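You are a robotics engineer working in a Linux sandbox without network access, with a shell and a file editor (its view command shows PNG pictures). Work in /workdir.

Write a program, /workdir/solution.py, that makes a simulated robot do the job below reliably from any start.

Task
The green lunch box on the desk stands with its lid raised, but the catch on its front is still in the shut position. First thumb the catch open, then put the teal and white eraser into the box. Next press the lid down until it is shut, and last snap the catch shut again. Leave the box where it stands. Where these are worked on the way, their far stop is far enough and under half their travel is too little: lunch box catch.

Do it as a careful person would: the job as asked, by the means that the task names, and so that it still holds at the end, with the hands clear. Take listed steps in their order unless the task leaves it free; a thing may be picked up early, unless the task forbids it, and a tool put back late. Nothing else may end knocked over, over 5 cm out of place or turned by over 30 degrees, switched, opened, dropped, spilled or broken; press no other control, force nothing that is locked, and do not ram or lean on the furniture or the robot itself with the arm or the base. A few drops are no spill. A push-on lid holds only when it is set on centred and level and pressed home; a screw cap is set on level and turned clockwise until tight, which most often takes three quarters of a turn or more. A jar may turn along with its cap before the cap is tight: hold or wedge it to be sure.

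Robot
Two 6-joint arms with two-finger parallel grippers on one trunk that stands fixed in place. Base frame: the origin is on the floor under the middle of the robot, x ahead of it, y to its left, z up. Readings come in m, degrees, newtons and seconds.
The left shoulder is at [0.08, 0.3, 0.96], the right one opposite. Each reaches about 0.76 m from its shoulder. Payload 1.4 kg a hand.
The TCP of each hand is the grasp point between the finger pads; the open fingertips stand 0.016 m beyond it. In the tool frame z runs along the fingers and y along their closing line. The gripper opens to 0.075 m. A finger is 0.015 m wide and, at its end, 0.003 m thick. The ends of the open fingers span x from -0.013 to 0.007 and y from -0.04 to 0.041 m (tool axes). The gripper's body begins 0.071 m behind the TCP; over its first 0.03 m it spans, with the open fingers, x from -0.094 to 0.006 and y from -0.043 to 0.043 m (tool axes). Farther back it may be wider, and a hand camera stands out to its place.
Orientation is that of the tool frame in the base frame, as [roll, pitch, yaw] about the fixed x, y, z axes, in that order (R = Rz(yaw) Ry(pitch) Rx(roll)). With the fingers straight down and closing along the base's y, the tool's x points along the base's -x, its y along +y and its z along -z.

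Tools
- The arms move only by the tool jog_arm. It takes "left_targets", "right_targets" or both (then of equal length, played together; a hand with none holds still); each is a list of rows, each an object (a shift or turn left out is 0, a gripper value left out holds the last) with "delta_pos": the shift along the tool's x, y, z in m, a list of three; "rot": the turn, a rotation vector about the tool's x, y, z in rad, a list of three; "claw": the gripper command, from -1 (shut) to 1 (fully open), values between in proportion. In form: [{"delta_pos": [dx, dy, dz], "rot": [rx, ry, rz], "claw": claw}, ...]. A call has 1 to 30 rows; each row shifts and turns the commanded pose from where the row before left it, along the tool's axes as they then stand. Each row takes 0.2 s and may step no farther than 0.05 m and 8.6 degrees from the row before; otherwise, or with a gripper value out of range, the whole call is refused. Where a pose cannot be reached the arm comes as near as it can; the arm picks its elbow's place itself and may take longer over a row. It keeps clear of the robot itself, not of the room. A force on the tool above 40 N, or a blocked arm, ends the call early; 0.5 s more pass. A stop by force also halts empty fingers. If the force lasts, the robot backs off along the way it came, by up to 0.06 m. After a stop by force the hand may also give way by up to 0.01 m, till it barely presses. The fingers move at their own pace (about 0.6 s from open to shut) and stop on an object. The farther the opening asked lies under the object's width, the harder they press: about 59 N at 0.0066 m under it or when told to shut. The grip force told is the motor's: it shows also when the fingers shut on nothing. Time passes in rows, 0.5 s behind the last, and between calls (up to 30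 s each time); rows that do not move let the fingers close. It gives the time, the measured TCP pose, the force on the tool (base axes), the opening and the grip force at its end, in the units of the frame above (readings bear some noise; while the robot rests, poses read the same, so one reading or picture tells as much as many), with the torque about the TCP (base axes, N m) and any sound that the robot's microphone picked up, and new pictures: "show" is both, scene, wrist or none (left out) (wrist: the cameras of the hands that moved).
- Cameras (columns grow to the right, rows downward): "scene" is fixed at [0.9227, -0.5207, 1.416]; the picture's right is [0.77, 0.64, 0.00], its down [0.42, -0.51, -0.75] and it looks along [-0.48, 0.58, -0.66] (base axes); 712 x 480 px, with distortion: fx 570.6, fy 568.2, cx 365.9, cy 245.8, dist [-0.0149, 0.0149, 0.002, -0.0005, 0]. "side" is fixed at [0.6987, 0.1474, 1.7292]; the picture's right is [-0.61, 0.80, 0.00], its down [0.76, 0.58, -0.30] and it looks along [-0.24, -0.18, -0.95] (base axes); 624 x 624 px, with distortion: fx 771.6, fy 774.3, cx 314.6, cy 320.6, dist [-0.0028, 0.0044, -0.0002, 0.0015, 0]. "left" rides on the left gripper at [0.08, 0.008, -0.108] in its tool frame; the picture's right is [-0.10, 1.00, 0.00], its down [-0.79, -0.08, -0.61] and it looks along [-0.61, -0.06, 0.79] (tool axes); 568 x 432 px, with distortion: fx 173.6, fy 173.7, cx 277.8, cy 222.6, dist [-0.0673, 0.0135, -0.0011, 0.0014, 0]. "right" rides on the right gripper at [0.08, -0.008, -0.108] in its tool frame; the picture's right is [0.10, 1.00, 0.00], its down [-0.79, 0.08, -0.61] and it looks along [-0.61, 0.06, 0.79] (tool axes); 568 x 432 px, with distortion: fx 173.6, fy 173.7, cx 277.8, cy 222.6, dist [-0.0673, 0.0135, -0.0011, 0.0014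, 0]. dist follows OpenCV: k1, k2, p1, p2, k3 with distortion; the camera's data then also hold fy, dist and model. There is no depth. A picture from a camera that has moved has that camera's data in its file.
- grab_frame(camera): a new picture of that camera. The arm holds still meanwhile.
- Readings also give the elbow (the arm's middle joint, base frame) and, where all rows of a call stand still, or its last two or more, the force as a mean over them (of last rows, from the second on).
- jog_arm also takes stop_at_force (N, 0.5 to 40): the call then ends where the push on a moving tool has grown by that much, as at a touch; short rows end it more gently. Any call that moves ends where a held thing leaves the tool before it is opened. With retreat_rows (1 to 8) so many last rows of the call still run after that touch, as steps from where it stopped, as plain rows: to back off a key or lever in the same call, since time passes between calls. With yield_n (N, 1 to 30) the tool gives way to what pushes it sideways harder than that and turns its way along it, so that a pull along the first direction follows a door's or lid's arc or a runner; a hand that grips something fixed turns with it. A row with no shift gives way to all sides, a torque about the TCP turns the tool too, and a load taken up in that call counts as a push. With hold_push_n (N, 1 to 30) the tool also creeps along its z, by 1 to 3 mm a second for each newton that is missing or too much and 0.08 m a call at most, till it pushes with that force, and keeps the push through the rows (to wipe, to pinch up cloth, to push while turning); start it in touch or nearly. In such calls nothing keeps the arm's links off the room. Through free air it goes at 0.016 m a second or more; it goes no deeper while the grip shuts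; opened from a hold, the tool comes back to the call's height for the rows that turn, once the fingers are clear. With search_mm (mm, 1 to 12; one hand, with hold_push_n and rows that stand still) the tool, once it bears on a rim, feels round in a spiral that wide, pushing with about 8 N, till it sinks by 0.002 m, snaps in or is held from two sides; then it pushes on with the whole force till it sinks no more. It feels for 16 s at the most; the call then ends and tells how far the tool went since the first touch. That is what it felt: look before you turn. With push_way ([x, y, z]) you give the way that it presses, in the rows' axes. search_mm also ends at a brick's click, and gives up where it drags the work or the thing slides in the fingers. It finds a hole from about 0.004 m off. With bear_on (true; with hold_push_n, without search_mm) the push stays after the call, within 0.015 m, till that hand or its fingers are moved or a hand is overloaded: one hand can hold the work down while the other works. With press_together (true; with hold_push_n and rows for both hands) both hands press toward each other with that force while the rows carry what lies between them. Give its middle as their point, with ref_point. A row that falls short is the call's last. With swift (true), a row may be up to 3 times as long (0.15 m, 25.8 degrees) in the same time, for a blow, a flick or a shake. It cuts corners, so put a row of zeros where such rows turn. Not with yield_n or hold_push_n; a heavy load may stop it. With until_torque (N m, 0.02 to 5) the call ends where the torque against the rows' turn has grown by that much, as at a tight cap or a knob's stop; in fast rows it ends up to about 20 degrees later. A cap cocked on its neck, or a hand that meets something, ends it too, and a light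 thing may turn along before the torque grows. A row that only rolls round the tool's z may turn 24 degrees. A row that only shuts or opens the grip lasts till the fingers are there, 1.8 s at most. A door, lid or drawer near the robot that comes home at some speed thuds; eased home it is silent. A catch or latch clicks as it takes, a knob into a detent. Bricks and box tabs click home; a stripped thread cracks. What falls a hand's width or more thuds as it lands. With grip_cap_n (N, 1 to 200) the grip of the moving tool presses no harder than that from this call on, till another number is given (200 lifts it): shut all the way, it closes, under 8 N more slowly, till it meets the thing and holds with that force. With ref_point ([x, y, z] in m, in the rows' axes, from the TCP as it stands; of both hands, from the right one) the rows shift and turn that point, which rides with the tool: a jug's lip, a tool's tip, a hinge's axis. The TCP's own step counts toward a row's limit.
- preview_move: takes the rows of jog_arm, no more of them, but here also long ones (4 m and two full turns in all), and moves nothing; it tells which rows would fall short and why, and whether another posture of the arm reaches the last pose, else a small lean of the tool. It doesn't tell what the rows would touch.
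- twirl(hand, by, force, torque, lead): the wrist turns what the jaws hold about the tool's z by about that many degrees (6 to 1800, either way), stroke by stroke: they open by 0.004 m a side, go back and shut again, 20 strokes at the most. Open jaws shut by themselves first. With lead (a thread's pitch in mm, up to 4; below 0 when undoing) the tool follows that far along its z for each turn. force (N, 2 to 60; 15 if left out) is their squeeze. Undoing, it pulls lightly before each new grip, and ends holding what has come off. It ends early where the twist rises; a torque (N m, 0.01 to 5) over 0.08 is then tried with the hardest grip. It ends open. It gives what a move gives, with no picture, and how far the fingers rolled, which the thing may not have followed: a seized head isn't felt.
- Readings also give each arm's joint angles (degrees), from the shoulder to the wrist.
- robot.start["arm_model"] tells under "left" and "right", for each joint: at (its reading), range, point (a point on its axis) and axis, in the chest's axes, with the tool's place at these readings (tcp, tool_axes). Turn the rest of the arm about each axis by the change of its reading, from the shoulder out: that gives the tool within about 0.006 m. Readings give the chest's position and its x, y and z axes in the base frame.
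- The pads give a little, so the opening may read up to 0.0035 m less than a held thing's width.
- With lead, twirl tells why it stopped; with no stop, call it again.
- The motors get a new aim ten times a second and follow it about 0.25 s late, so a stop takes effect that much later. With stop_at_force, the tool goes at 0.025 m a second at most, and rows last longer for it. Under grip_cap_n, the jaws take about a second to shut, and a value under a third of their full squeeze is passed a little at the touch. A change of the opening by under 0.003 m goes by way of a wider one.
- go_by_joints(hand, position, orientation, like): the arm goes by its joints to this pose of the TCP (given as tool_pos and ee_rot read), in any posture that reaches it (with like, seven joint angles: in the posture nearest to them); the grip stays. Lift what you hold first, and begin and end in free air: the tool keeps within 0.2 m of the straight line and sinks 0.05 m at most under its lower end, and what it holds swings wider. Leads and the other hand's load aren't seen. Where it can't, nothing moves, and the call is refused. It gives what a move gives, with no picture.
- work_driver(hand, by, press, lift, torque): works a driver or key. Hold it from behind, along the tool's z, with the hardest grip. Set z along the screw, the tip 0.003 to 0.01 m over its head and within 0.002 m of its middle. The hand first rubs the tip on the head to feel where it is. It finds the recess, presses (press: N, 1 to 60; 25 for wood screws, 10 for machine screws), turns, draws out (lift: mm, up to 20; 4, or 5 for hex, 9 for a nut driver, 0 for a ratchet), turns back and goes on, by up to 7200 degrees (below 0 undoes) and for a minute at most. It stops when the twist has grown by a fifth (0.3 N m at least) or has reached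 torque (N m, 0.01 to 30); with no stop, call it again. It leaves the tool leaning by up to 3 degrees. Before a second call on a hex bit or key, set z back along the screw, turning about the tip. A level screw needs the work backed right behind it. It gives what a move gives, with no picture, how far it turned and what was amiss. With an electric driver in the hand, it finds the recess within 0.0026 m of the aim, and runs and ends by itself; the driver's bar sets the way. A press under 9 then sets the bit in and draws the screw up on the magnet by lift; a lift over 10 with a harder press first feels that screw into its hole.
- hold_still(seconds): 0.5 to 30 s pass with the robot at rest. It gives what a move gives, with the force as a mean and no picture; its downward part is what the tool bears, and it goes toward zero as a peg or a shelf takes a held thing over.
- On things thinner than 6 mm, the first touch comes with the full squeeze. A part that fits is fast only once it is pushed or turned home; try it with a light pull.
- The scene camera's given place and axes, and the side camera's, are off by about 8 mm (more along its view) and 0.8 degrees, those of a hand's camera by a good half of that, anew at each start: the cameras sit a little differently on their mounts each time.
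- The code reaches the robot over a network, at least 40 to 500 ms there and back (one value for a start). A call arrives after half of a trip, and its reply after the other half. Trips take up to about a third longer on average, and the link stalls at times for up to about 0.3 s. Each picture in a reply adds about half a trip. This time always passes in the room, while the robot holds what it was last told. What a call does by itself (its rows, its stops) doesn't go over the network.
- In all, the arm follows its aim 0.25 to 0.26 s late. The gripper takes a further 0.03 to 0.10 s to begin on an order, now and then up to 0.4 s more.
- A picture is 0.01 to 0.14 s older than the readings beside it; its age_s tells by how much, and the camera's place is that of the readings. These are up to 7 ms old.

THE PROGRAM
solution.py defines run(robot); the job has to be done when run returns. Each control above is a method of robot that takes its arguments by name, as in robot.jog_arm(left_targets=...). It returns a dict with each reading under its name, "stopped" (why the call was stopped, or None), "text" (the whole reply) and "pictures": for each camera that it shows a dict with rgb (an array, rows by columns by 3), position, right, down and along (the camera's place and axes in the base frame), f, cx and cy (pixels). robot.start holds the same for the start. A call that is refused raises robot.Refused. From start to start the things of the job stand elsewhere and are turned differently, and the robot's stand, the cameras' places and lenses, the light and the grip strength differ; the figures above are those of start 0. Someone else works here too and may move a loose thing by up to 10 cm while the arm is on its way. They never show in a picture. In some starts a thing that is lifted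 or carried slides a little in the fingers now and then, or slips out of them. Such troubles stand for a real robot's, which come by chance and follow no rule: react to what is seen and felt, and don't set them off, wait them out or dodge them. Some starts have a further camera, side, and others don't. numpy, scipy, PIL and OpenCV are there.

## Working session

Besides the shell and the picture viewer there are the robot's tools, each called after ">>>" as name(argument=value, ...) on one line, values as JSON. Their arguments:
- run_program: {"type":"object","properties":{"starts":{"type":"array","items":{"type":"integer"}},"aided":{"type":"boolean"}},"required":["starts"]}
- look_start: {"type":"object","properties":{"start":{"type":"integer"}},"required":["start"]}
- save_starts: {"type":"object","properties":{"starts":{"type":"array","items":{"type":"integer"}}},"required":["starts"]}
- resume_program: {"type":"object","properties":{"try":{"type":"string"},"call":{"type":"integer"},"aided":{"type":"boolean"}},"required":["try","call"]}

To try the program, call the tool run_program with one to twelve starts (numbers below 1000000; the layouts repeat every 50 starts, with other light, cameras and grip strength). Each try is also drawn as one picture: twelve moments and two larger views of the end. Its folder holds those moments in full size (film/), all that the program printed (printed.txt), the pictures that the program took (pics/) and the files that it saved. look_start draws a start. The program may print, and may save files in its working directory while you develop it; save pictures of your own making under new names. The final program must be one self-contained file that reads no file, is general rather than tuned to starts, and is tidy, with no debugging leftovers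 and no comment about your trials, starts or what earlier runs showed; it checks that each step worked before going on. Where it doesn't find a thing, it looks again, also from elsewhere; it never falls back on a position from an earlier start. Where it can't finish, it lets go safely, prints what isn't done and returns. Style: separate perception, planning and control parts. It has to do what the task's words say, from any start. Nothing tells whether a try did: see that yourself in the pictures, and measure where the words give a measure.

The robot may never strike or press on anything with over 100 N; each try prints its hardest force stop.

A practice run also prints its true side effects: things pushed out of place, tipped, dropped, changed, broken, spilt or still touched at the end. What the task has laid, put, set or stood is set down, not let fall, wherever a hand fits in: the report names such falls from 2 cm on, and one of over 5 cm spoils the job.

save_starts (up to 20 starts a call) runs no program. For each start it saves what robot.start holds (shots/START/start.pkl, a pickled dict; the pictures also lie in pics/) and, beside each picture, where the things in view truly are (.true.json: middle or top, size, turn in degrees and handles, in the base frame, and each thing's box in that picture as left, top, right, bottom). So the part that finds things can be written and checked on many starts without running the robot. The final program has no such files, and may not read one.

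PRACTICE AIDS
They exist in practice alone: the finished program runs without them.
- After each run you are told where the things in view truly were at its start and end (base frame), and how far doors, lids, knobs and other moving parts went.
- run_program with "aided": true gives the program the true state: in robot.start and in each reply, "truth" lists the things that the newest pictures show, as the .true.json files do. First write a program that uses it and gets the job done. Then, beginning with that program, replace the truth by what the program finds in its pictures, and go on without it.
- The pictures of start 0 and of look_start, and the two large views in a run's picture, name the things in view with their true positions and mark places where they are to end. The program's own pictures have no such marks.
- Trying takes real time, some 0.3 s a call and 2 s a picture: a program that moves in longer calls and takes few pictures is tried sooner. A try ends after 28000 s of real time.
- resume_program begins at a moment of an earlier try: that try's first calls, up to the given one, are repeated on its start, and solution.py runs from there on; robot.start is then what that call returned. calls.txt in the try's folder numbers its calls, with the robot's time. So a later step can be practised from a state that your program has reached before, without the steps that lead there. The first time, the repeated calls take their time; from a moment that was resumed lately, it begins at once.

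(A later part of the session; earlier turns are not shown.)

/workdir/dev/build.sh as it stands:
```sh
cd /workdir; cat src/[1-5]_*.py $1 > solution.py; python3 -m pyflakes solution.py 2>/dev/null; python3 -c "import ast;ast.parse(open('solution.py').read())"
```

```bash
cd /workdir && sh dev/build.sh dev/dbg.py && cat dev/tr.sh && sed -n 1,563p src/2_perception.py | sed -n 330,563p
```

```text
# usage: tr.sh rundir from to : compact trace
awk -v a=$2 -v b=$3 '{n=$1+0; if($1=="!")n=$2+0; if(n>0)c=n; if(c>=a&&c<=b)print}' /workdir/runs/$1/trace.txt | sed "s/\['//;s/', '/ /g;s/'\]//;s/  */ /g;s/\.approach/.ap/;s/\.travel/.tr/;s/hold_down/hd/;s/ tilt 0//;s/ op 0$//" | cut -c1-190
            parts += [placed(tool, spheres) for spheres in hand]
        solids = [(part[:, None, :3] + (part[:, None, 3:] + 0.002) * rim).reshape(-1, 3)
                  for part in parts]
        view.free = ~view.paint(self.camera(view), solids)

    def box_shape(self, x):
        box = self.box(x)
        return [box.out(corners) for corners in box_solids(x[self.LID], x[self.CATCH])]

    def sleeve_shape_in(self, view):
        """The faces of the eraser's teal sleeve that a view shows, as a function of the state."""
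        half, top = ERASER_WIDTH / 2, ERASER_HEIGHT
        faces = [cuboid((SLEEVE_FROM, -half, top), (SLEEVE_TO, half, top))]
        across = self.eraser().into(self.camera(view).p)[1]
        if abs(across) > ERASER_WIDTH:
            y = np.sign(across) * half
            faces.append(cuboid((SLEEVE_FROM, y, 0), (SLEEVE_TO, y, top)))
        return lambda x: [self.eraser(x).out(face) for face in faces]

    def fit(self, views, colour, free, reaches):
        """Pull the green box or the teal sleeve onto its edges; tells if the outlines then fit."""
        prior, covariance = self.x.copy(), self.P
        free = sorted(set(free).union(*(self.ERRORS[view.name] for view in views)))
        for reach in reaches:
            outlines, shapes = [], []
            for view in views:
                shapes.append(self.box_shape if colour == "green" else self.sleeve_shape_in(view))
                camera, solids = self.camera(view), shapes[-1](self.x)
                outlines.append(Outline(view, camera, solids))
                outlines[-1].match(view, camera, solids, colour, reach)

            def misses(x):
                return [outline.misses(view, self.camera(view, x), shape(x))
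                        for outline, view, shape in zip(outlines, views, shapes)]

            self.x, self.P = robust_step(
                lambda x: np.concatenate(misses(x)), self.x, prior, covariance, free,
                max(1.0, reach / 3), 0.25 * reach)
        hits = np.array([np.sum(np.abs(miss) < 1.5) for miss in misses(self.x)])
        counts = np.array([outline.count for outline in outlines])
        close = np.array([view.name in SIDES for view in views]) & (counts >= 60)
        return (counts.sum() >= 10 and hits.sum() > 0.45 * counts.sum()
                and np.all(hits[close] > 0.35 * counts[close]))

    def green_cover(self, views):
        """A function of the state that scores how well the box covers the green areas."""
        maps = []
        for view in views:
            camera = self.camera(view)
            area = (np.linalg.norm(camera.p - self.box().p) / view.focal[0]) ** 2
            worth = np.where(view.tints["green"][1] > 0.1, area, -0.7 * area) * view.free
            maps.append((view, camera, worth))
        return lambda x: sum(worth[view.paint(camera, self.box_shape(x))].sum()
                             for view, camera, worth in maps)

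    def scan(self, cover, index, values, least_gain=0.0):
        """Set one number of the state to the value that covers best, if that is a gain."""
        states = np.repeat(self.x[None], len(values), axis=0)
        states[:, index] = values
        best = max(states, key=cover)
        if cover(best) > cover(self.x) + least_gain:
            self.x = best

    def fit_box(self, views, catch):
        """Pull the box, its lid and, on request, its catch onto the views; tells if they fit.

        A hand camera may show too little of the lid to tell that it has swung, and the
        catch is small and easily hidden.
        """
        overview = any(view.name not in SIDES for view in views)
        self.loosen(self.BOX + [self.LID], [0.001, 0.001, 0.0, 0.3, 8.0 if overview else 1.0])
        loose = self.P
        for view in views:
            self.mask_robot(view)
        if overview:
            self.scan(self.green_cover(views), self.LID, np.linspace(0, LID_TRAVEL, 15), 3e-4)
        free = self.BOX + [self.LID]
        fits = self.fit(views, "green", free, (25, 18, 12, 8, 5, 3, 3, 2))
        if catch:
            self.scan(self.green_cover(views), self.CATCH, np.linspace(0, CATCH_TRAVEL, 17))
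            self.P = loose
            self.loosen(self.CATCH, 10.0)
            fits = self.fit(views, "green", free + [self.CATCH], (4, 3, 2))
        self.x[self.LID] = np.clip(self.lid, 0, LID_TRAVEL)
        self.x[self.CATCH] = np.clip(self.catch, 0, CATCH_TRAVEL)
        self.forget(self.CATCH, 1.0)
        return fits

    def track_box(self, views, catch=False):
        """Update the estimate of a box that is about where it was; tells if it fits.

        If it does not fit at once, the joints of the arms that look may have some play.
        """
        before = self.saved()
        for play in (0.0, 1.5):
            for side in {view.name for view in views}.intersection(SIDES):
                self.loosen(self.ERRORS[side][:6], np.full(6, play))
            if self.fit_box(views, catch):
                return True
            self.restore(before)
        return False

    def desk_grid(self, height, pitch):
        """Points of the work area on a level above the desk, as rows of a map."""
        x, y = np.meshgrid(np.arange(0.28, 0.82, pitch), np.arange(-0.55, 0.55, pitch),
                           indexing="ij")
        return np.dstack([x, y, np.full(x.shape, self.desk + height)])

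    def from_above(self, view, grid, image, outside=0):
        """An image laid out on a level grid of points."""
        pixels = view.project(self.camera(view), grid.reshape(-1, 3)).astype(np.float32)
        return cv2.remap(image.astype(np.float32), pixels.reshape(*grid.shape[:2], 2), None,
                         cv2.INTER_LINEAR, borderValue=float(outside))

    def find_box(self, views):
        """Search the whole work area for the box; tells if it was found."""
        before = self.saved()
        grid, votes = self.desk_grid(0.06, 0.01), 0.0
        for view in views:
            self.mask_robot(view)
            votes += self.from_above(view, grid, view.tints["green"][1] > 0.1)
        votes = cv2.GaussianBlur(votes, (0, 0), 5)
        for _ in range(3):
            cell = np.unravel_index(votes.argmax(), votes.shape)
            votes[np.linalg.norm(grid - grid[cell], axis=2) < 0.1] = 0
            self.x[[0, 1, 3]] = *grid[cell][:2], 0.0
            cover = self.green_cover(views)
            for size in (0.02, 0.01, 0.005):
                steps = size * np.arange(-4, 5)
                for index, scale in ((0, 1), (1, 1), (3, 500), (0, 1), (1, 1)):
                    self.scan(cover, index, self.x[index] + scale * steps)
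                self.scan(cover, self.LID, np.linspace(0, LID_TRAVEL, 15))
            self.loosen(self.BOX, [0.02, 0.02, 0.0, 10.0])
            if self.fit_box(views, catch=True):
                return True
            self.restore(before)
        return False

    def open_to_view(self, view, grid):
        """Which points of a low grid neither the robot nor the box hides from a view."""
        self.mask_robot(view)
        camera, (body, *upper) = self.camera(view), self.box_shape(self.x)
        mouth = body[body[:, 2] > self.desk + RIM - 0.001]

        def covered(solids):
            return self.from_above(view, grid, view.paint(camera, solids)) > 0.5

        hidden = covered(upper) | np.where(self.in_box(grid), ~covered([mouth]), covered([body]))
        hidden = cv2.dilate(np.uint8(hidden), np.ones((5, 5), np.uint8)) > 0
        return (self.from_above(view, grid, view.free) > 0.5) & ~hidden

    def eraser_sightings(self, view):
        """The places where a view shows a teal sleeve with a white end."""
        pitch = 0.002
        grid = self.desk_grid(0.8 * ERASER_HEIGHT, pitch)
        teal, light = np.clip(view.tints["teal"][1], -0.15, 0.35), whiteness(view.rgb)
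        teal, light = (self.from_above(view, grid, image, np.median(image))
                       for image in (teal, light))
        free = self.open_to_view(view, grid)
        teal[large_patches(teal > 0.18, 0.003 / pitch ** 2) | ~free] = 0

        def mean(image, region):
            return cv2.filter2D(image, -1, (region / region.sum()).astype(np.float32))

        span = pitch * np.arange(-24, 25)
        patch = np.dstack(np.meshgrid(span, span, indexing="ij"))
        best, best_yaw = np.zeros(free.shape), np.zeros(free.shape)
        for yaw in range(0, 360, 15):
            along, across = np.moveaxis(patch @ about_z(yaw)[:2, :2], -1, 0)
            beyond = np.maximum(np.abs(along) - ERASER_LENGTH / 2,
                                np.abs(across) - ERASER_WIDTH / 2)
            sleeve = (beyond < 0) & (along < SLEEVE_TO)
            end = (beyond < -0.002) & (along > SLEEVE_TO + 0.002)
            around = (beyond > 0.004) & (beyond < 0.014)
            colour = mean(teal, sleeve) - np.maximum(mean(teal, around), mean(teal, end))
            white = mean(light, end) - 0.5 * (mean(light, sleeve) + mean(light, around))
            score = free * np.maximum(colour, 0) * np.clip(0.3 + 2 * white, 0, 1.5)
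            best_yaw[score > best] = yaw
            best = np.maximum(best, score)
        sightings = []
        while best.max() > 0.1 and len(sightings) < 3:
            cell = np.unravel_index(best.argmax(), best.shape)
            sightings.append(Sighting(best[cell], grid[cell], best_yaw[cell], view))
            best[np.linalg.norm(grid - grid[cell], axis=2) < 0.05] = 0
        return sightings

    def track_eraser(self, view, place):
        """Look for the eraser close to a place; tells if it is there."""
        return self.adopt(sightings_near(self.eraser_sightings(view), place))

    def find_eraser(self, views):
        """Search the whole work area for the eraser; tells if it was found."""
        sightings = [sighting for view in views for sighting in self.eraser_sightings(view)]
        groups = [sightings_near(sightings, sighting.place) for sighting in sightings]
        group = max(groups, key=support, default=[])
        return support(group) > 0.3 and self.adopt(group)

    def white_end_contrast(self, view, eraser):
        """How plainly a view shows the white end's outline for a pose of the eraser, or None."""
        camera, solids = self.camera(view), [eraser.out(ERASER_BODY)]
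        outline = Outline(view, camera, solids)
        outline.keep(eraser.into(outline.points(solids))[:, 0] > SLEEVE_TO + 0.004)
        light = cross_sections(whiteness(view.rgb), *outline.in_picture(view, camera, solids),
                               np.arange(-3.0, 4.0))
        steps = np.nan_to_num(light[:, :3].max(1) - light[:, 4:].min(1))
        return steps.mean() if len(steps) else None

    def orient_eraser(self, view):
        """Turn the eraser end for end about its sleeve if the white end shows better so."""
        turned = self.eraser() @ Pose([SLEEVE_FROM + SLEEVE_TO, 0, 0], about_z(180))
        now, then = (self.white_end_contrast(view, pose) for pose in (self.eraser(), turned))
        if None not in (now, then) and then > now + 0.1:
            self.x[self.ERASER] = *turned.p[:2], self.x[self.ERASER][2] + 180

    def adopt(self, sightings):
        """Take the eraser's place from sightings that are plain or fit the sleeve's edges."""
        before, sightings = self.saved(), sorted(sightings, key=lambda seen: -seen.score)

        def place(sighting):
            self.x[self.ERASER] = *sighting.place[:2], sighting.yaw
            self.forget(self.ERASER, [0.01, 0.01, 15.0])

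        for sighting in sightings:
            place(sighting)
            if self.fit([sighting.view], "teal", self.ERASER, (8, 5, 4, 3, 2)):
                self.orient_eraser(sighting.view)
                return True
            self.restore(before)
        plain = support(sightings) > 0.25
        if plain:
            place(sightings[0])
        return plain
```

>>> run_program(starts=[817,803,816], aided=true)

```text
start 817: the program ran to its end; ended at 267 s after 157 calls; force stops 0; side effects: none; picture: runs/061_start817/film.png
truly, at the start (base frame, m): lunch box catch middle [0.456, -0.19, 0.807], turned to 0.0 degrees (shut 0.0, open 80.0); eraser middle [0.577, 0.029, 0.766], turned -115.0 degrees; lunch box middle [0.533, -0.203, 0.781], turned -100.0 degrees; lunch box lid middle [0.606, -0.216, 0.881], turned to 75.0 degrees (shut 0.0, open 105.0); coin middle [0.7, 0.2, 0.761], turned -90.0 degrees; tumbler middle [0.73, -0.32, 0.806], turned -90.0 degrees; rear wheel middle [0.739, 0.36, 0.766], turned to 0.0 degrees (shut 0.0, open 360.0); toy car middle [0.746, 0.34, 0.773], turned -70.0 degrees; front wheel middle [0.753, 0.32, 0.766], turned to 0.0 degrees (shut 0.0, open 360.0); coin middle [0.78, 0.2, 0.761], turned -90.0 degrees; sponge middle [0.72, -0.56, 0.778]; coin middle [0.79, 0.145, 0.761], turned -90.0 degrees; water bottle middle [0.83, -0.42, 0.866], turned -90.0 degrees
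truly, at the end (base frame, m): lunch box catch middle [0.457, -0.189, 0.807], turned to 0.0 degrees (shut 0.0, open 80.0); lunch box middle [0.534, -0.204, 0.781], turned -101.0 degrees; lunch box lid middle [0.532, -0.203, 0.827], turned to -0.0 degrees (shut 0.0, open 105.0); tumbler middle [0.73, -0.32, 0.806], turned -90.0 degrees; coin middle [0.7, 0.2, 0.761], turned -90.0 degrees; rear wheel middle [0.739, 0.36, 0.766], turned to 0.0 degrees (shut 0.0, open 360.0)
truly, parts that move: lunch box catch turns from 0 (shut) to 80 (open) degrees: 0 at the start, 0 to 80 on the way, 0 at the end; lunch box lid turns from 0 (shut) to 105 (open) degrees: 75 at the start, -0 to 105 on the way, -0 at the end; rear wheel turns from 0 (shut) to 360 (open) degrees: 0 at the start, 0 to 0 on the way, 0 at the end; front wheel turns from 0 (shut) to 360 (open) degrees: 0 at the start, 0 to 0 on the way, 0 at the end
Done: the eraser is in the lunch box, and lid and catch are shut.
sounds ['109click', '141click'] calls 157 real 158

start 803: the program ran to its end; ended at 306 s after 160 calls; force stops 0; side effects: none; picture: runs/061_start803/film.png
truly, at the start (base frame, m): lunch box catch middle [0.531, -0.1, 0.807], turned to 0.0 degrees (shut 0.0, open 80.0); eraser middle [0.655, 0.1, 0.766], turned 101.0 degrees; lunch box middle [0.609, -0.1, 0.781], turned -90.0 degrees; lunch box lid middle [0.683, -0.1, 0.881], turned to 75.0 degrees (shut 0.0, open 105.0); coin middle [0.7, 0.25, 0.761], turned -90.0 degrees; tumbler middle [0.73, -0.27, 0.806], turned -90.0 degrees; toy car middle [0.759, 0.39, 0.773], turned -70.0 degrees; rear wheel middle [0.752, 0.41, 0.766], turned to 0.0 degrees (shut 0.0, open 360.0); front wheel middle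 [0.766, 0.37, 0.766], turned to 0.0 degrees (shut 0.0, open 360.0); sponge middle [0.72, -0.51, 0.778]; coin middle [0.78, 0.25, 0.761], turned -90.0 degrees; coin middle [0.79, 0.195, 0.761], turned -90.0 degrees; water bottle middle [0.83, -0.37, 0.866], turned -90.0 degrees; lid middle [0.83, -0.37, 0.97], turned -90.0 degrees
truly, at the end (base frame, m): lunch box catch middle [0.53, -0.1, 0.807], turned to 0.0 degrees (shut 0.0, open 80.0); lunch box middle [0.609, -0.1, 0.781], turned -90.0 degrees; lunch box lid middle [0.606, -0.1, 0.827], turned to -0.0 degrees (shut 0.0, open 105.0); coin middle [0.7, 0.25, 0.761], turned -90.0 degrees; tumbler middle [0.73, -0.27, 0.806], turned -90.0 degrees; sponge middle [0.72, -0.51, 0.778]
truly, parts that move: lunch box catch turns from 0 (shut) to 80 (open) degrees: 0 at the start, 0 to 80 on the way, 0 at the end; lunch box lid turns from 0 (shut) to 105 (open) degrees: 75 at the start, -0 to 105 on the way, -0 at the end; rear wheel turns from 0 (shut) to 360 (open) degrees: 0 at the start, 0 to 0 on the way, 0 at the end; front wheel turns from 0 (shut) to 360 (open) degrees: 0 at the start, 0 to 0 on the way, 0 at the end; radio volume knob turns from 0 (shut) to 270 (open) degrees: 0 at the start, 0 to 0 on the way, 0 at the end; radio tuning knob turns from 0 (shut) to 270 (open) degrees: 0 at the start, 0 to 0 on the way, 0 at the end; right hutch drawer slides from 0 (shut) to 150 (open) mm: 0 at the start, 0 to 0 on the way, 0 at the end
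Done: the eraser is in the lunch box, and lid and catch are shut.
sounds ['110click', '144click'] calls 160 real 173

start 816: the program ran to its end; ended at 249 s after 159 calls; force stops 0; side effects: none; picture: runs/061_start816/film.png
truly, at the start (base frame, m): lunch box catch middle [0.465, -0.104, 0.807], turned to 0.0 degrees (shut 0.0, open 80.0); eraser middle [0.668, 0.051, 0.766], turned 57.0 degrees; lunch box middle [0.542, -0.12, 0.781], turned -102.0 degrees; lunch box lid middle [0.614, -0.135, 0.881], turned to 75.0 degrees (shut 0.0, open 105.0); rear wheel middle [0.743, 0.369, 0.766], turned to 0.0 degrees (shut 0.0, open 360.0); toy car middle [0.75, 0.349, 0.773], turned -70.0 degrees; coin middle [0.75, 0.25, 0.761], turned -90.0 degrees; front wheel middle [0.757, 0.329, 0.766], turned to 0.0 degrees (shut 0.0, open 360.0); tumbler middle [0.78, -0.27, 0.806], turned -90.0 degrees; sponge middle [0.77, -0.51, 0.778]
truly, at the end (base frame, m): lunch box catch middle [0.465, -0.104, 0.807], turned to 0.0 degrees (shut 0.0, open 80.0); lunch box middle [0.542, -0.121, 0.781], turned -102.0 degrees; lunch box lid middle [0.539, -0.12, 0.827], turned to -0.0 degrees (shut 0.0, open 105.0); rear wheel middle [0.743, 0.369, 0.766], turned to 0.0 degrees (shut 0.0, open 360.0); toy car middle [0.75, 0.349, 0.773], turned -70.0 degrees; front wheel middle [0.757, 0.329, 0.766], turned to 0.0 degrees (shut 0.0, open 360.0)
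truly, parts that move: lunch box catch turns from 0 (shut) to 80 (open) degrees: 0 at the start, 0 to 80 on the way, 0 at the end; lunch box lid turns from 0 (shut) to 105 (open) degrees: 75 at the start, -0 to 105 on the way, -0 at the end; rear wheel turns from 0 (shut) to 360 (open) degrees: 0 at the start, 0 to 0 on the way, 0 at the end; front wheel turns from 0 (shut) to 360 (open) degrees: 0 at the start, 0 to 0 on the way, 0 at the end
Done: the eraser is in the lunch box, and lid and catch are shut.
sounds ['109click', '143click'] calls 159 real 150
```

```bash
cd /workdir && for r in 817 803 816; do echo == $r; grep -n "ERASER\| se\." runs/061_start$r/trace.txt | cut -c1-170 | head -24; done; sed -n 44,56p runs/060_start817/calls.txt
cat > solution.py <<'E'
import numpy as np
def run(robot):
    r=robot.start
    print({k:r[k] for k in r if k.endswith(('tool_pos','ee_rot','wrist_force','opening','angles')) or k=='stopped'})
    for c in ('left','scene'):
        r=robot.grab_frame(camera=c)
        T=r.get('truth') or []
        for t in (T if isinstance(T,list) else T.values()):
            if t['name']=='eraser': print(c,t['centre'],t['yaw'],t['tilt'])
E
```

```text
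== 817
30:  49 ERASER[7] True le:0.45 ri:0.40 sc:0.46 si:0.45 sc8/21 at 578,23,237 ([0.577, 0.029, 0.766], -115.0, 0)
31:50 88s r se.pick.close_in.travel (1,240,84 a58 t35 r0) F [ 1  1 -1] op 50
33:  52 ERASER[9] True ri:0.49 ri9/24 at 581,27,246 ([0.577, 0.029, 0.766], -115.0, 0)
34:53 93s r se.pick.close_in.travel (3,244,82 a58 t35 r-0) F [ 0  0 -1] op 54
37:  55 ERASER[12] True ri:0.49 ri9/25 at 582,28,246 ([0.577, 0.029, 0.766], -115.0, 0)
38:56 100s r se.pick.close_in (4,244,33 a58 t35 r-0) F [ 1  1 -2] op 54
41:  57 ERASER[15] False ri0/0 at 582,28,246 ([0.608, -0.066, 0.766], -114.0, 0)
42:  57 ERASER[16] True ri:0.51 ri10/35 at 614,-72,245 ([0.608, -0.066, 0.766], -114.0, 0)
43:58 105s r se.pick.close_in.travel (55,151,87 a48 t31 r-0) F [ 0 -1  0] op 58
45:  60 ERASER[18] True ri:0.47 ri10/25 at 612,-73,246 ([0.608, -0.066, 0.766], -114.0, 0)
46:61 112s r se.pick.close_in (50,151,29 a49 t29 r0) F [ 1  1 -1] op 58
47:62 113s r se.pick.close_in (52,149,28 a49 t29 r0) F [0 0 1] op 58
48:63 114s r se.pick.close_in (49,151,27 a49 t29 r0) F [-1 -1  2] op 58
49:64 115s r se.pick.close_in (55,152,40 a48 t30 r-0) F [0 0 0] op 58
51:  65 ERASER[20] True ri:0.34 ri10/28 at 612,-73,245 ([0.608, -0.066, 0.766], -114.0, 0)
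52:66 118s r se.pick.lower (54,152,27 a48 t30 r-0) F [ 1  1 -2] op 58
53:67 119s r se.pick.lower (52,152,21 a49 t30 r-0) F [-1 -1  1] op 58
54:68 120s r se.pick.lower (54,150,25 a48 t30 r-0) F [ 0  0 -1] op 58
55:69 123s r se.pick.lower (54,152,6 a48 t30 r-0) F [ 2  1 -4] op 58
56:71 129s r se.pick (57,153,76 a48 t31 r-1) F [ 1  1 -2] op 21
57:72 130s r se.pick (54,152,70 a48 t30 r-0) F [1 0 0] op 21
58:73 133s r se.approach (-13,0,80 a21 t30 r-0) F [0 0 1] op 21
60:78 138s r se.approach (-1,-0,67 a21 t30 r-0) F [ 1  0 -1] op 21
61:79 141s r se.set_down.lower (0,1,26 a22 t30 r1) F [ 2  1 -4] op 21
== 803
33:  50 ERASER[7] True le:0.42 ri:0.43 sc:0.24 si:0.44 si10/12 at 650,100,102 ([0.655, 0.1, 0.766], 101.0, 0)
34:51 101s l se.pick.close_in.travel (52,198,80 a-63 t45 r1) F [ 0 -1  0] op 52
36:  53 ERASER[9] False le9 at 650,100,102 ([0.563, 0.08, 0.766], 102.0, 0)
37:  53 ERASER[10] True le:0.43 le6/25 at 563,62,279 ([0.563, 0.08, 0.766], 102.0, 0)
38:54 109s l se.pick.close_in.travel (-38,163,80 a-76 t40 r-0) F [ 1 -1 -1] op 47
40:  56 ERASER[12] True le:0.45 le10/25 at 558,79,102 ([0.563, 0.08, 0.766], 102.0, 0)
41:57 116s l se.pick.close_in.travel (-43,179,79 a-69 t40 r-0) F [0 0 1] op 49
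43:  59 ERASER[14] True le:0.47 le10/22 at 558,80,102 ([0.563, 0.08, 0.766], 102.0, 0)
44:60 124s l se.pick.close_in (-45,178,36 a-69 t40 r-0) F [ 0 -1 -1] op 49
46:  61 ERASER[16] True le:0.39 le10/22 at 557,81,102 ([0.563, 0.08, 0.766], 102.0, 0)
47:62 127s l se.pick.lower (-43,180,24 a-68 t40 r0) F [ 1 -1 -1] op 49
48:63 128s l se.pick.lower (-52,180,19 a-70 t39 r-1) F [-1  1  1] op 49
49:64 130s l se.pick.lower (-46,181,24 a-69 t40 r-0) F [0 0 0] op 49
50:65 132s l se.pick.lower (-41,177,4 a-68 t40 r1) F [ 1 -1 -2] op 49
51:67 138s l se.pick (-47,179,64 a-69 t40 r0) F [-1  1  2] op 21
52:68 141s l se.approach (-11,37,86 a-19 t45 r-0) F [ 2 -1 -1] op 21
54:73 148s l se.approach (-4,41,68 a-19 t44 r0) F [ 0  0 -1] op 21
55:74 149s l se.approach (3,39,74 a-19 t45 r-0) F [ 2 -1 -2] op 21
56:75 150s l se.approach (-0,40,67 a-19 t45 r0) F [-1  0  2] op 21
57:76 152s l se.approach (-1,41,71 a-19 t45 r0) F [-2  1  2] op 21
58:77 154s l se.set_down.lower (2,38,35 a-19 t46 r-0) F [ 2 -1 -2] op 21
59:78 156s l se.set_down.lower (-0,40,28 a-19 t45 r0) F [ 1 -1 -2] op 21
60:79 158s l se.set_down.lower (2,38,12 a-19 t45 r-0) F [ 3 -1 -3] op 21
61:81 163s l se.set_down (-1,42,66 a-18 t45 r0) F [-3  1  2] op 38
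== 816
31:  50 ERASER[7] True le:0.43 ri:0.39 sc:0.28 si:0.46 si9/20 at 661,46,58 ([0.668, 0.051, 0.766], 57.0, 0)
32:51 81s l se.pick.close_in.travel (91,192,84 a-21 t45 r-0) F [ 2 -1 -2] op 75
34:  53 ERASER[9] True le:0.49 le2/29 at 660,50,45 ([0.668, 0.051, 0.766], 57.0, 0)
35:54 87s l se.pick.close_in (87,195,40 a-32 t46 r0) F [0 0 0] op 75
36:55 88s l se.pick.close_in (84,194,34 a-33 t45 r-0) F [0 0 0] op 75
38:  56 ERASER[11] True le:0.49 le9/30 at 656,30,244 ([0.668, 0.051, 0.766], 57.0, 0)
39:57 91s l se.pick.close_in.travel (85,175,77 a-12 t45 r-0) F [-2  1  3] op 75
41:  59 ERASER[13] True le:0.54 le8/29 at 665,48,56 ([0.668, 0.051, 0.766], 57.0, 0)
42:60 96s l se.pick.close_in.travel (93,194,87 a-19 t46 r0) F [ 0  0 -1] op 75
44:  62 ERASER[15] True le:0.49 le8/29 at 664,48,57 ([0.668, 0.051, 0.766], 57.0, 0)
45:63 102s l se.pick.close_in (88,192,29 a-20 t45 r-0) F [ 1  0 -2] op 75
46:64 104s l se.pick.close_in (90,192,36 a-19 t45 r0) F [-1  0  1] op 75
48:  65 ERASER[17] True le:0.49 le8/31 at 662,48,56 ([0.668, 0.051, 0.766], 57.0, 0)
49:66 107s l se.pick.lower (90,192,25 a-20 t45 r-0) F [ 2 -1 -2] op 75
50:67 109s l se.pick.lower (89,193,2 a-20 t45 r-0) F [ 2 -1 -3] op 75
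51:69 114s l se.pick (89,192,67 a-20 t45 r0) F [-2  1  2] op 61
52:70 117s l se.approach (1,2,69 a-28 t44 r0) F [0 0 0] op 61
54:75 122s l se.approach (18,1,70 a-28 t45 r0) F [ 1 -1 -1] op 61
55:76 124s l se.set_down.lower (17,-0,27 a-28 t45 r0) F [ 3 -1 -3] op 61
56:77 126s l se.set_down.lower (18,-1,8 a-28 t45 r0) F [ 2 -1 -3] op 61
57:79 131s l se.set_down (18,1,66 a-28 t45 r0) F [-4  2  4] op 75
59:  80 ERASER[20] True le:0.42 le10/29 at 553,-128,49 ([0.555, -0.122, 0.77], 49.0, 0)
60:81 138s l se.withdraw.park (-307,423,152 a6 t10 r-2) F [0 0 1] op 75
44 92.4 s jog_arm
45 94.4 s jog_arm
46 99.9 s jog_arm
47 102.7 s hold_still
48 102.9 s grab_frame
49 103.4 s grab_frame
50 103.8 s grab_frame
51 104.2 s grab_frame
52 125.2 s jog_arm
53 128.0 s hold_still
54 128.3 s grab_frame
55 133.5 s jog_arm
56 133.8 s grab_frame
```

>>> resume_program(try="060_start817", call=61, aided=true)

```text
start 817: the program ran to its end; ended at 155 s after 2 calls; force stops 0; side effects: none; picture: runs/062_start817/film.png
truly, at the start (base frame, m): lunch box catch middle [0.456, -0.19, 0.807], turned to 0.0 degrees (shut 0.0, open 80.0); eraser middle [0.577, 0.029, 0.766], turned -115.0 degrees; lunch box middle [0.533, -0.203, 0.781], turned -100.0 degrees; lunch box lid middle [0.606, -0.216, 0.881], turned to 75.0 degrees (shut 0.0, open 105.0); coin middle [0.7, 0.2, 0.761], turned -90.0 degrees; tumbler middle [0.73, -0.32, 0.806], turned -90.0 degrees; rear wheel middle [0.739, 0.36, 0.766], turned to 0.0 degrees (shut 0.0, open 360.0); toy car middle [0.746, 0.34, 0.773], turned -70.0 degrees; front wheel middle [0.753, 0.32, 0.766], turned to 0.0 degrees (shut 0.0, open 360.0); coin middle [0.78, 0.2, 0.761], turned -90.0 degrees; sponge middle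 [0.72, -0.56, 0.778]; coin middle [0.79, 0.145, 0.761], turned -90.0 degrees; water bottle middle [0.83, -0.42, 0.866], turned -90.0 degrees
truly, at the end (base frame, m): lunch box catch middle [0.444, -0.187, 0.787], turned to 80.0 degrees (shut 0.0, open 80.0); eraser middle [0.639, 0.103, 0.766], turned -124.0 degrees; lunch box middle [0.533, -0.203, 0.781], turned -100.0 degrees; lunch box lid middle [0.643, -0.223, 0.87], turned to 105.0 degrees (shut 0.0, open 105.0); coin middle [0.7, 0.2, 0.761], turned -90.0 degrees; coin middle [0.79, 0.145, 0.761], turned -90.0 degrees; coin middle [0.78, 0.2, 0.761], turned -90.0 degrees; pencil middle [0.806, 0.04, 0.764], turned -8.0 degrees; front wheel middle [0.753, 0.32, 0.766], turned to 0.0 degrees (shut 0.0, open 360.0); toy car middle [0.746, 0.34, 0.773], turned -70.0 degrees; rear wheel middle [0.739, 0.36, 0.766], turned to 0.0 degrees (shut 0.0, open 360.0); letter block middle [0.856, 0.3, 0.777], turned -102.0 degrees; notebook middle [0.821, -0.1, 0.766], turned -86.0 degrees; money tin middle [0.956, 0.13, 0.805], turned -90.0 degrees; letter block middle [0.946, 0.26, 0.777], turned -68.0 degrees; letter block middle [0.941, 0.345, 0.777], turned -85.0 degrees
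truly, parts that move: lunch box catch turns from 0 (shut) to 80 (open) degrees: 0 at the start, 0 to 80 on the way, 80 at the end; lunch box lid turns from 0 (shut) to 105 (open) degrees: 75 at the start, 75 to 105 on the way, 105 at the end; rear wheel turns from 0 (shut) to 360 (open) degrees: 0 at the start, 0 to 0 on the way, 0 at the end; front wheel turns from 0 (shut) to 360 (open) degrees: 0 at the start, 0 to 0 on the way, 0 at the end
{'stopped': None, 'left_tool_pos': [0.639, 0.1136, 0.8285], 'left_ee_rot': [170.0, 41.9, -165.3], 'left_wrist_force': [8.5, -4.2, -1.9], 'left_opening': 0.0636, 'left_joint angles': [24.5, 76.1, 0.0, 22.8, 52.4, 123.4, 34.3], 'right_tool_pos': [0.3289, -0.3531, 0.9275], 'right_ee_rot': [180.0, 10.5, -177.9], 'right_wrist_force': [2.7, -0.8, 0.6], 'right_opening': 0.0521, 'right_joint angles': [-10.6, 1.5, 0.0, 114.2, 54.1, 87.7, -12.4]}
left [0.639, 0.103, 0.766] -124.0 0
scene [0.639, 0.103, 0.766] -124.0 0
```

>>> resume_program(try="060_start817", call=62, aided=true)

```text
start 817: the program ran to its end; ended at 162 s after 2 calls; force stops 0; side effects: eraser is still touched; picture: runs/063_start817/film.png
truly, at the start (base frame, m): lunch box catch middle [0.456, -0.19, 0.807], turned to 0.0 degrees (shut 0.0, open 80.0); eraser middle [0.577, 0.029, 0.766], turned -115.0 degrees; lunch box middle [0.533, -0.203, 0.781], turned -100.0 degrees; lunch box lid middle [0.606, -0.216, 0.881], turned to 75.0 degrees (shut 0.0, open 105.0); coin middle [0.7, 0.2, 0.761], turned -90.0 degrees; tumbler middle [0.73, -0.32, 0.806], turned -90.0 degrees; rear wheel middle [0.739, 0.36, 0.766], turned to 0.0 degrees (shut 0.0, open 360.0); toy car middle [0.746, 0.34, 0.773], turned -70.0 degrees; front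 wheel middle [0.753, 0.32, 0.766], turned to 0.0 degrees (shut 0.0, open 360.0); coin middle [0.78, 0.2, 0.761], turned -90.0 degrees; sponge middle [0.72, -0.56, 0.778]; coin middle [0.79, 0.145, 0.761], turned -90.0 degrees; water bottle middle [0.83, -0.42, 0.866], turned -90.0 degrees
truly, at the end (base frame, m): lunch box catch middle [0.444, -0.187, 0.787], turned to 80.0 degrees (shut 0.0, open 80.0); eraser middle [0.639, 0.103, 0.766], turned -124.0 degrees; lunch box middle [0.533, -0.203, 0.781], turned -100.0 degrees; lunch box lid middle [0.643, -0.223, 0.87], turned to 105.0 degrees (shut 0.0, open 105.0); coin middle [0.7, 0.2, 0.761], turned -90.0 degrees; coin middle [0.79, 0.145, 0.761], turned -90.0 degrees; coin middle [0.78, 0.2, 0.761], turned -90.0 degrees; pencil middle [0.806, 0.04, 0.764], turned -8.0 degrees; front wheel middle [0.753, 0.32, 0.766], turned to 0.0 degrees (shut 0.0, open 360.0); toy car middle [0.746, 0.34, 0.773], turned -70.0 degrees; rear wheel middle [0.739, 0.36, 0.766], turned to 0.0 degrees (shut 0.0, open 360.0); letter block middle [0.856, 0.3, 0.777], turned -102.0 degrees; notebook middle [0.821, -0.1, 0.766], turned -86.0 degrees; money tin middle [0.956, 0.13, 0.805], turned -90.0 degrees; letter block middle [0.946, 0.26, 0.777], turned -68.0 degrees; letter block middle [0.941, 0.345, 0.777], turned -85.0 degrees
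truly, parts that move: lunch box catch turns from 0 (shut) to 80 (open) degrees: 0 at the start, 0 to 80 on the way, 80 at the end; lunch box lid turns from 0 (shut) to 105 (open) degrees: 75 at the start, 75 to 105 on the way, 105 at the end; rear wheel turns from 0 (shut) to 360 (open) degrees: 0 at the start, 0 to 0 on the way, 0 at the end; front wheel turns from 0 (shut) to 360 (open) degrees: 0 at the start, 0 to 0 on the way, 0 at the end
{'stopped': None, 'left_tool_pos': [0.6459, 0.106, 0.8278], 'left_ee_rot': [173.6, 46.5, -167.7], 'left_wrist_force': [-17.1, 7.6, 11.5], 'left_opening': 0.063, 'left_joint angles': [24.7, 65.1, 0.0, 47.3, 31.0, 121.5, 29.1], 'right_tool_pos': [0.3285, -0.353, 0.9275], 'right_ee_rot': [180.0, 10.4, -177.9], 'right_wrist_force': [2.6, -0.9, 0.7], 'right_opening': 0.0521, 'right_joint angles': [-10.6, 1.5, 0.0, 114.2, 54.1, 87.7, -12.4]}
left [0.639, 0.103, 0.766] -124.0 0
scene [0.639, 0.103, 0.766] -124.0 0
```

View /workdir/runs/063_start817/film.png

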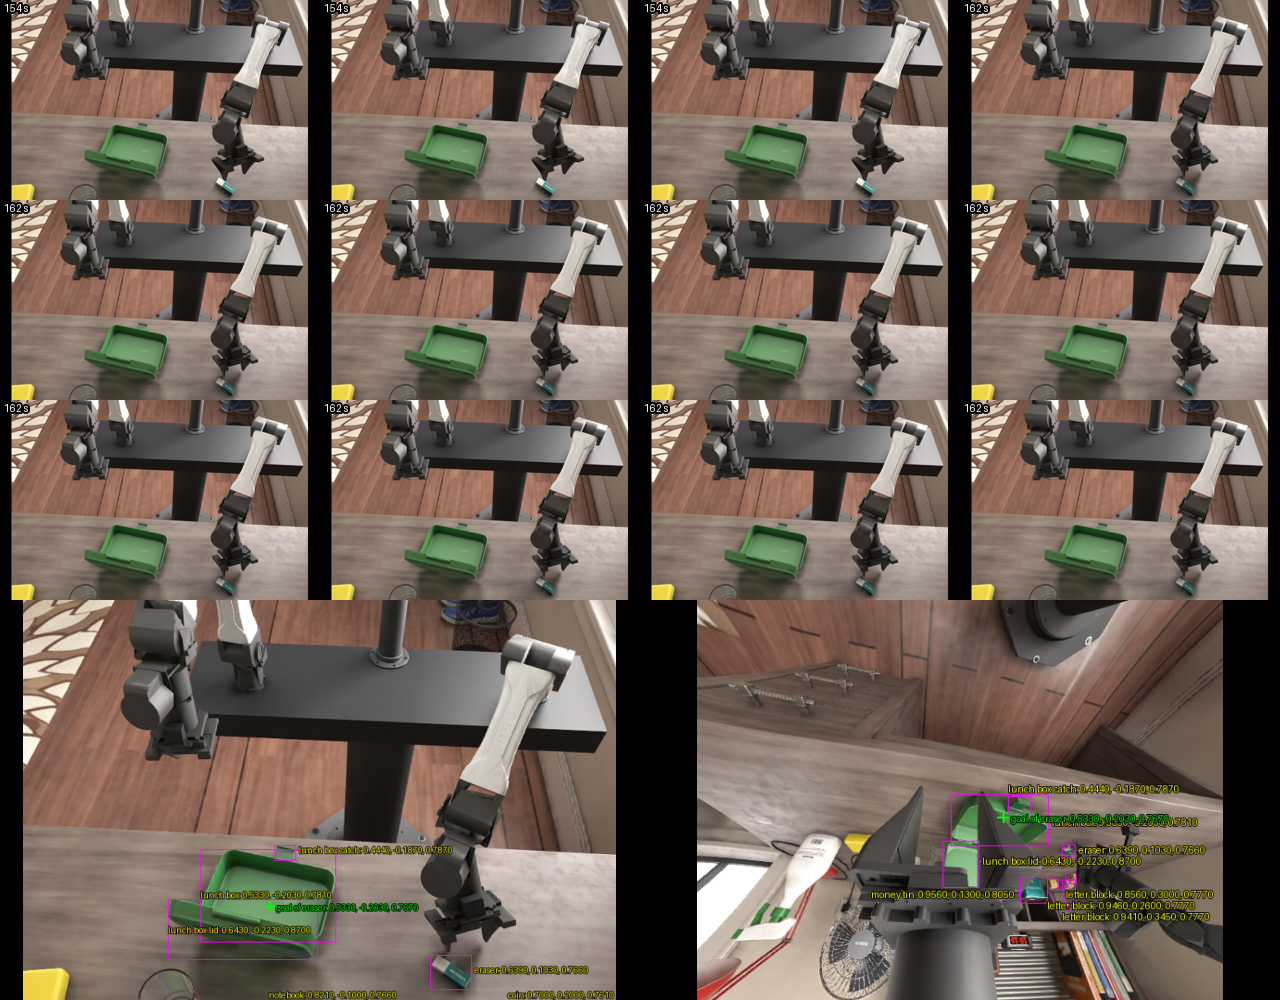

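```bash
cd /workdir && cp dev/solution_v6.py solution.py && cat src/1_models.py
```

```text
"""Open the lunch box's catch, put the eraser in, shut the lid and snap the catch shut.

Lengths are in metres, angles in degrees and forces in newtons. The box frame has its
origin on the desk under the middle of the box, x toward the hinge, y left and z up.
"""
import contextlib
import functools
import itertools
from typing import NamedTuple

import cv2
import numpy as np
from scipy.ndimage import gaussian_filter1d, map_coordinates
from scipy.spatial.distance import cdist
from scipy.spatial.transform import Rotation

SIDES = ("left", "right")
UP = np.array([0.0, 0.0, 1.0])


class Retry(Exception):
    """This attempt at a step has failed; the step may be begun again after a new look."""


class GiveUp(Exception):
    """The job cannot be carried on safely."""


# --------------------------------------------------------------------------------------
# Geometry
# --------------------------------------------------------------------------------------

def turn(vector):
    """Rotation matrix of a rotation vector in radians."""
    return cv2.Rodrigues(np.array(vector, float))[0]


def turn_vector(matrix):
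    return Rotation.from_matrix(matrix).as_rotvec()


def squared(matrix):
    """The rotation nearest to a matrix of rounded axes."""
    return Rotation.from_matrix(matrix).as_matrix()


def about_y(angle):
    return turn([0.0, np.radians(angle), 0.0])


def about_z(angle):
    return turn([0.0, 0.0, np.radians(angle)])


def aim(azimuth, tilt, roll=0.0):
    """Tool axes with the fingers leaning by tilt from straight down toward azimuth."""
    return about_z(azimuth) @ about_y(180.0 - tilt) @ about_z(roll)


def unit(vectors):
    return vectors / (np.linalg.norm(vectors, axis=-1, keepdims=True) + 1e-12)


def millimetres(*values):
    return np.array(values, float) / 1000.0


class Pose:
    """A rigid placement: origin p and axes R."""

    def __init__(self, p, R):
        self.p, self.R = np.array(p, float), R

    @classmethod
    def putting(cls, point, target, R):
        """The pose with axes R that puts its own point at target."""
        return cls(target - R @ point, R)

    def __matmul__(self, other):
        return Pose(self.out(other.p), self.R @ other.R)

    def out(self, points):
        return np.asarray(points) @ self.R.T + self.p

    def into(self, points):
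        return (points - self.p) @ self.R

    def inverse(self):
        return Pose(-self.p @ self.R, self.R.T)

    def shifted(self, shift):
        return Pose(self.p + shift, self.R)

    def nudged(self, change):
        """Shifted by change[:3] and turned about its origin by change[3:] radians."""
        return Pose(self.p + change[:3], turn(change[3:]) @ self.R)

    def toward(self, other, share):
        swing = turn(share * turn_vector(other.R @ self.R.T))
        return Pose(self.p + share * (other.p - self.p), swing @ self.R)

    def gap(self, other):
        """Distance and angle to another pose."""
        angle = np.linalg.norm(turn_vector(other.R @ self.R.T))
        return np.linalg.norm(other.p - self.p), np.degrees(angle)


def cuboid(low, high):
    return np.array(list(itertools.product(*zip(low, high))), float)


def rounded_ring(half_x, half_y, radius, z):
    """Points along a level rectangle with round corners."""
    points = []
    for quarter, (sx, sy) in enumerate([(1, 1), (-1, 1), (-1, -1), (1, -1)]):
        for angle in np.radians(90 * quarter + np.linspace(0, 90, 7)):
            points.append([sx * (half_x - radius) + radius * np.cos(angle),
                           sy * (half_y - radius) + radius * np.sin(angle), z])
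    return np.array(points)


# --------------------------------------------------------------------------------------
# Models of the things and of the robot
# --------------------------------------------------------------------------------------

DESK_HEIGHT = 0.76
FLOOR, RIM, LID_TOP = millimetres(2.5, 43, 74)
HINGE, PIVOT = millimetres(71, 0, 44), millimetres(-72, 0, 30)
LID_TRAVEL, CATCH_TRAVEL = 105.0, 80.0
BODY = np.vstack([rounded_ring(69, 105, 25, 43), rounded_ring(62.9, 98.9, 24, 6),
                  rounded_ring(60, 96, 20, 0)]) / 1000
LID_PARTS = [np.vstack([rounded_ring(68.5, 105, 25, 45.2), rounded_ring(65.6, 102, 22, 68.2),
                        rounded_ring(58, 94.4, 19, 73.8)]) / 1000 - millimetres(1.2, 0, 0),
             cuboid((-75.3, -32.7, 47.2), (-66, 32.7, 52.2)) / 1000]
CATCH_PARTS = [cuboid((-78, -15.8, 28), (-76, 15.8, 59.4)) / 1000,
               cuboid((-85.8, -15.8, 57.4), (-71.2, 15.8, 59.4)) / 1000]

ERASER_LENGTH, ERASER_WIDTH, ERASER_HEIGHT = millimetres(62, 22, 12)
SLEEVE_FROM, SLEEVE_TO = millimetres(-30.5, 9.5)
ERASER_BODY = cuboid((-ERASER_LENGTH / 2, -ERASER_WIDTH / 2, 0),
                     (ERASER_LENGTH / 2, ERASER_WIDTH / 2, ERASER_HEIGHT))

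FULL_OPENING = 0.075
TIP = millimetres(1, 0, 15)
FINGER_EDGES = [(millimetres(-3.8, -0.5, 14.8), millimetres(-44.6, 1.7, -28), 14),
                (millimetres(6, 2.7, 13.8), millimetres(5.8, 7.5, -12.1), 6),
                (millimetres(5.8, 7.5, -12.1), millimetres(7, 24.4, -55.2), 10)]


def lid_pose(angle):
    return Pose.putting(HINGE, HINGE, about_y(angle))


def catch_pose(angle):
    return Pose.putting(PIVOT, PIVOT, about_y(-angle))


def box_solids(lid, catch):
    """Corners of the convex parts of the box, in the box frame."""
    lid, catch = lid_pose(lid), catch_pose(catch)
    return [BODY] + [lid.out(p) for p in LID_PARTS] + [catch.out(p) for p in CATCH_PARTS]


def beads(first, last, count):
    """Spheres (x, y, z, radius) strung between two that are given in millimetres."""
    return np.linspace(first, last, count) / 1000


FINGER = np.vstack([beads((3, 1.5, 14, 2), (2, 4, -12, 4), 6),
                    beads((1, 5, -18, 5), (-4, 12, -58, 12), 5),
                    beads((-3, 1.5, 14, 2), (-43, 3, -28, 3), 8),
                    beads((-46, 5, -35, 5), (-72, 12, -60, 12), 4),
                    beads((-15, 5, -18, 5), (-40, 12, -58, 12), 4)])
PALM = np.vstack([beads((x, -41, z, 9), (x, 41, z, 9), 6) for x in (-89, 1) for z in (-73, -97)]
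                 + [beads((-68, y, -84, 17), (-20, y, -84, 17), 3) for y in (-33, 33)])
WRIST = np.vstack([millimetres(-84, 0, -115, 22), beads((-44, 0, -125, 34), (-44, 0, -230, 50), 4)])
CAMERA_STALK = np.vstack([beads((-10, 0, -120, 8), (70, 0, -118, 8), 6),
                          millimetres(87, 0, -117, 20)])
HAND_BODY = np.vstack([PALM, WRIST, CAMERA_STALK])
BEAM_ZONE = millimetres((-50, -450, 774), (193, 450, 885))


def finger_spheres(opening):
    finger = FINGER + [0, opening / 2, 0, 0]
    return [finger, finger * [1, -1, 1, 1]]


def placed(pose, spheres):
    return np.c_[pose.out(spheres[:, :3]), spheres[:, 3]]


class Chain:
    """Kinematics of one arm: a swivel, three parallel hinges, a wrist yaw and a roll."""

    JOINTS = [0, 1, 3, 4, 5, 6]

    def __init__(self, start, side):
        model = start["arm_model"][side]
        chest = Pose(start["chest position"], np.array(start["chest axes"]).T)
        self.side = side
        self.zero = np.array(model["at"])[self.JOINTS]
        self.limits = np.array(model["range"])[self.JOINTS]
        self.axes = unit(np.array(model["axis"])[self.JOINTS] @ chest.R.T)
        self.points = chest.out(np.array(model["point"])[self.JOINTS])
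        self.tool = chest @ Pose(model["tcp"], squared(np.array(model["tool_axes"]).T))

        hinge, yaw, roll = self.axes[[1, 4, 5]]
        self.wrist = self.points[5] + roll * ((self.points[4] - self.points[5]) @ roll)
        self.plane = squared(np.array([yaw, hinge, np.cross(yaw, hinge)]).T)
        self.yaw_offset = np.arcsin(-roll @ hinge)
        self.roll_axes = self.tool.R.T @ self.plane @ turn([self.yaw_offset, 0, 0])

    def frames(self, q):
        """The tool's pose, and each joint's axis with a point on it."""
        R, p, axes, points = np.eye(3), np.zeros(3), [], []
        for axis, point, angle in zip(self.axes, self.points, np.radians(q - self.zero)):
            axes.append(R @ axis)
            points.append(R @ point + p)
            R = R @ turn(axis * angle)
            p = points[-1] - R @ point
        return Pose(p, R) @ self.tool, np.array(axes), np.array(points)

    def forward(self, q):
        return self.frames(q)[0]

    def inverse(self, pose):
        """Joint angles for a pose; out of reach, the elbow comes out straight."""
        base, wrist = self.points[0], pose.out(self.tool.into(self.wrist))
        swivel = np.radians(self.azimuth(wrist) - self.azimuth(self.wrist))
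        unswivel = turn([0, 0, -swivel])
        M = self.plane.T @ unswivel @ pose.R @ self.roll_axes
        pitch, roll = np.arctan2(M[0, 2], M[2, 2]), np.arctan2(M[1, 0], M[1, 1])
        yaw = np.arcsin(np.clip(-M[1, 2], -1, 1)) - self.yaw_offset

        points = np.vstack([self.points[1:4], self.wrist, unswivel @ (wrist - base) + base])
        shoulder, elbow, cuff, rest, goal = points @ self.plane @ [1j, 0, 1]
        upper, fore = elbow - shoulder, cuff - elbow
        span = goal - (rest - cuff) * np.exp(1j * pitch) - shoulder
        cosine = (abs(span) ** 2 - abs(upper) ** 2 - abs(fore) ** 2) / (2 * abs(upper * fore))
        bend = np.arccos(np.clip(cosine, -1, 1)) - np.angle(fore / upper)
        lean = np.angle(span / (upper + fore * np.exp(1j * bend)))
        return self.zero + np.degrees([swivel * self.axes[0, 2], lean, bend,
                                       pitch - lean - bend, yaw, roll])

    def spare(self, q):
        """How far each joint is from its nearer limit."""
        return np.minimum(q - self.limits[:, 0], self.limits[:, 1] - q)

    def tip_levers(self, q):
        """Joint torques per newton at the fingertips."""
        tool, axes, points = self.frames(q)
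        return np.cross(axes, tool.out(TIP) - points)

    def link_spheres(self, q):
        """Spheres of the shoulder, the two long links and the motor beside the wrist."""
        tool, _, points = self.frames(q)
        wrist = tool.out(self.tool.into(self.wrist))
        ends = [points[1:3], points[2:4], (wrist, wrist + 0.07 * unit(points[4] - wrist))]
        share = np.arange(6)[:, None] / 5
        return [np.r_[points[1], 0.08][None]] + [np.c_[a + share * (b - a), np.full(6, 0.038)]
                                                 for a, b in ends]

    def azimuth(self, point):
        """Bearing of a point from the arm's base."""
        x, y = point[:2] - self.points[0, :2]
        return np.degrees(np.arctan2(y, x))

    def read_tool(self, reading):
        axes = Rotation.from_euler("xyz", reading[self.side + "_ee_rot"], degrees=True)
        return Pose(reading[self.side + "_tool_pos"], axes.as_matrix())

    def read_joints(self, reading):
        return self.inverse(self.read_tool(reading))
```

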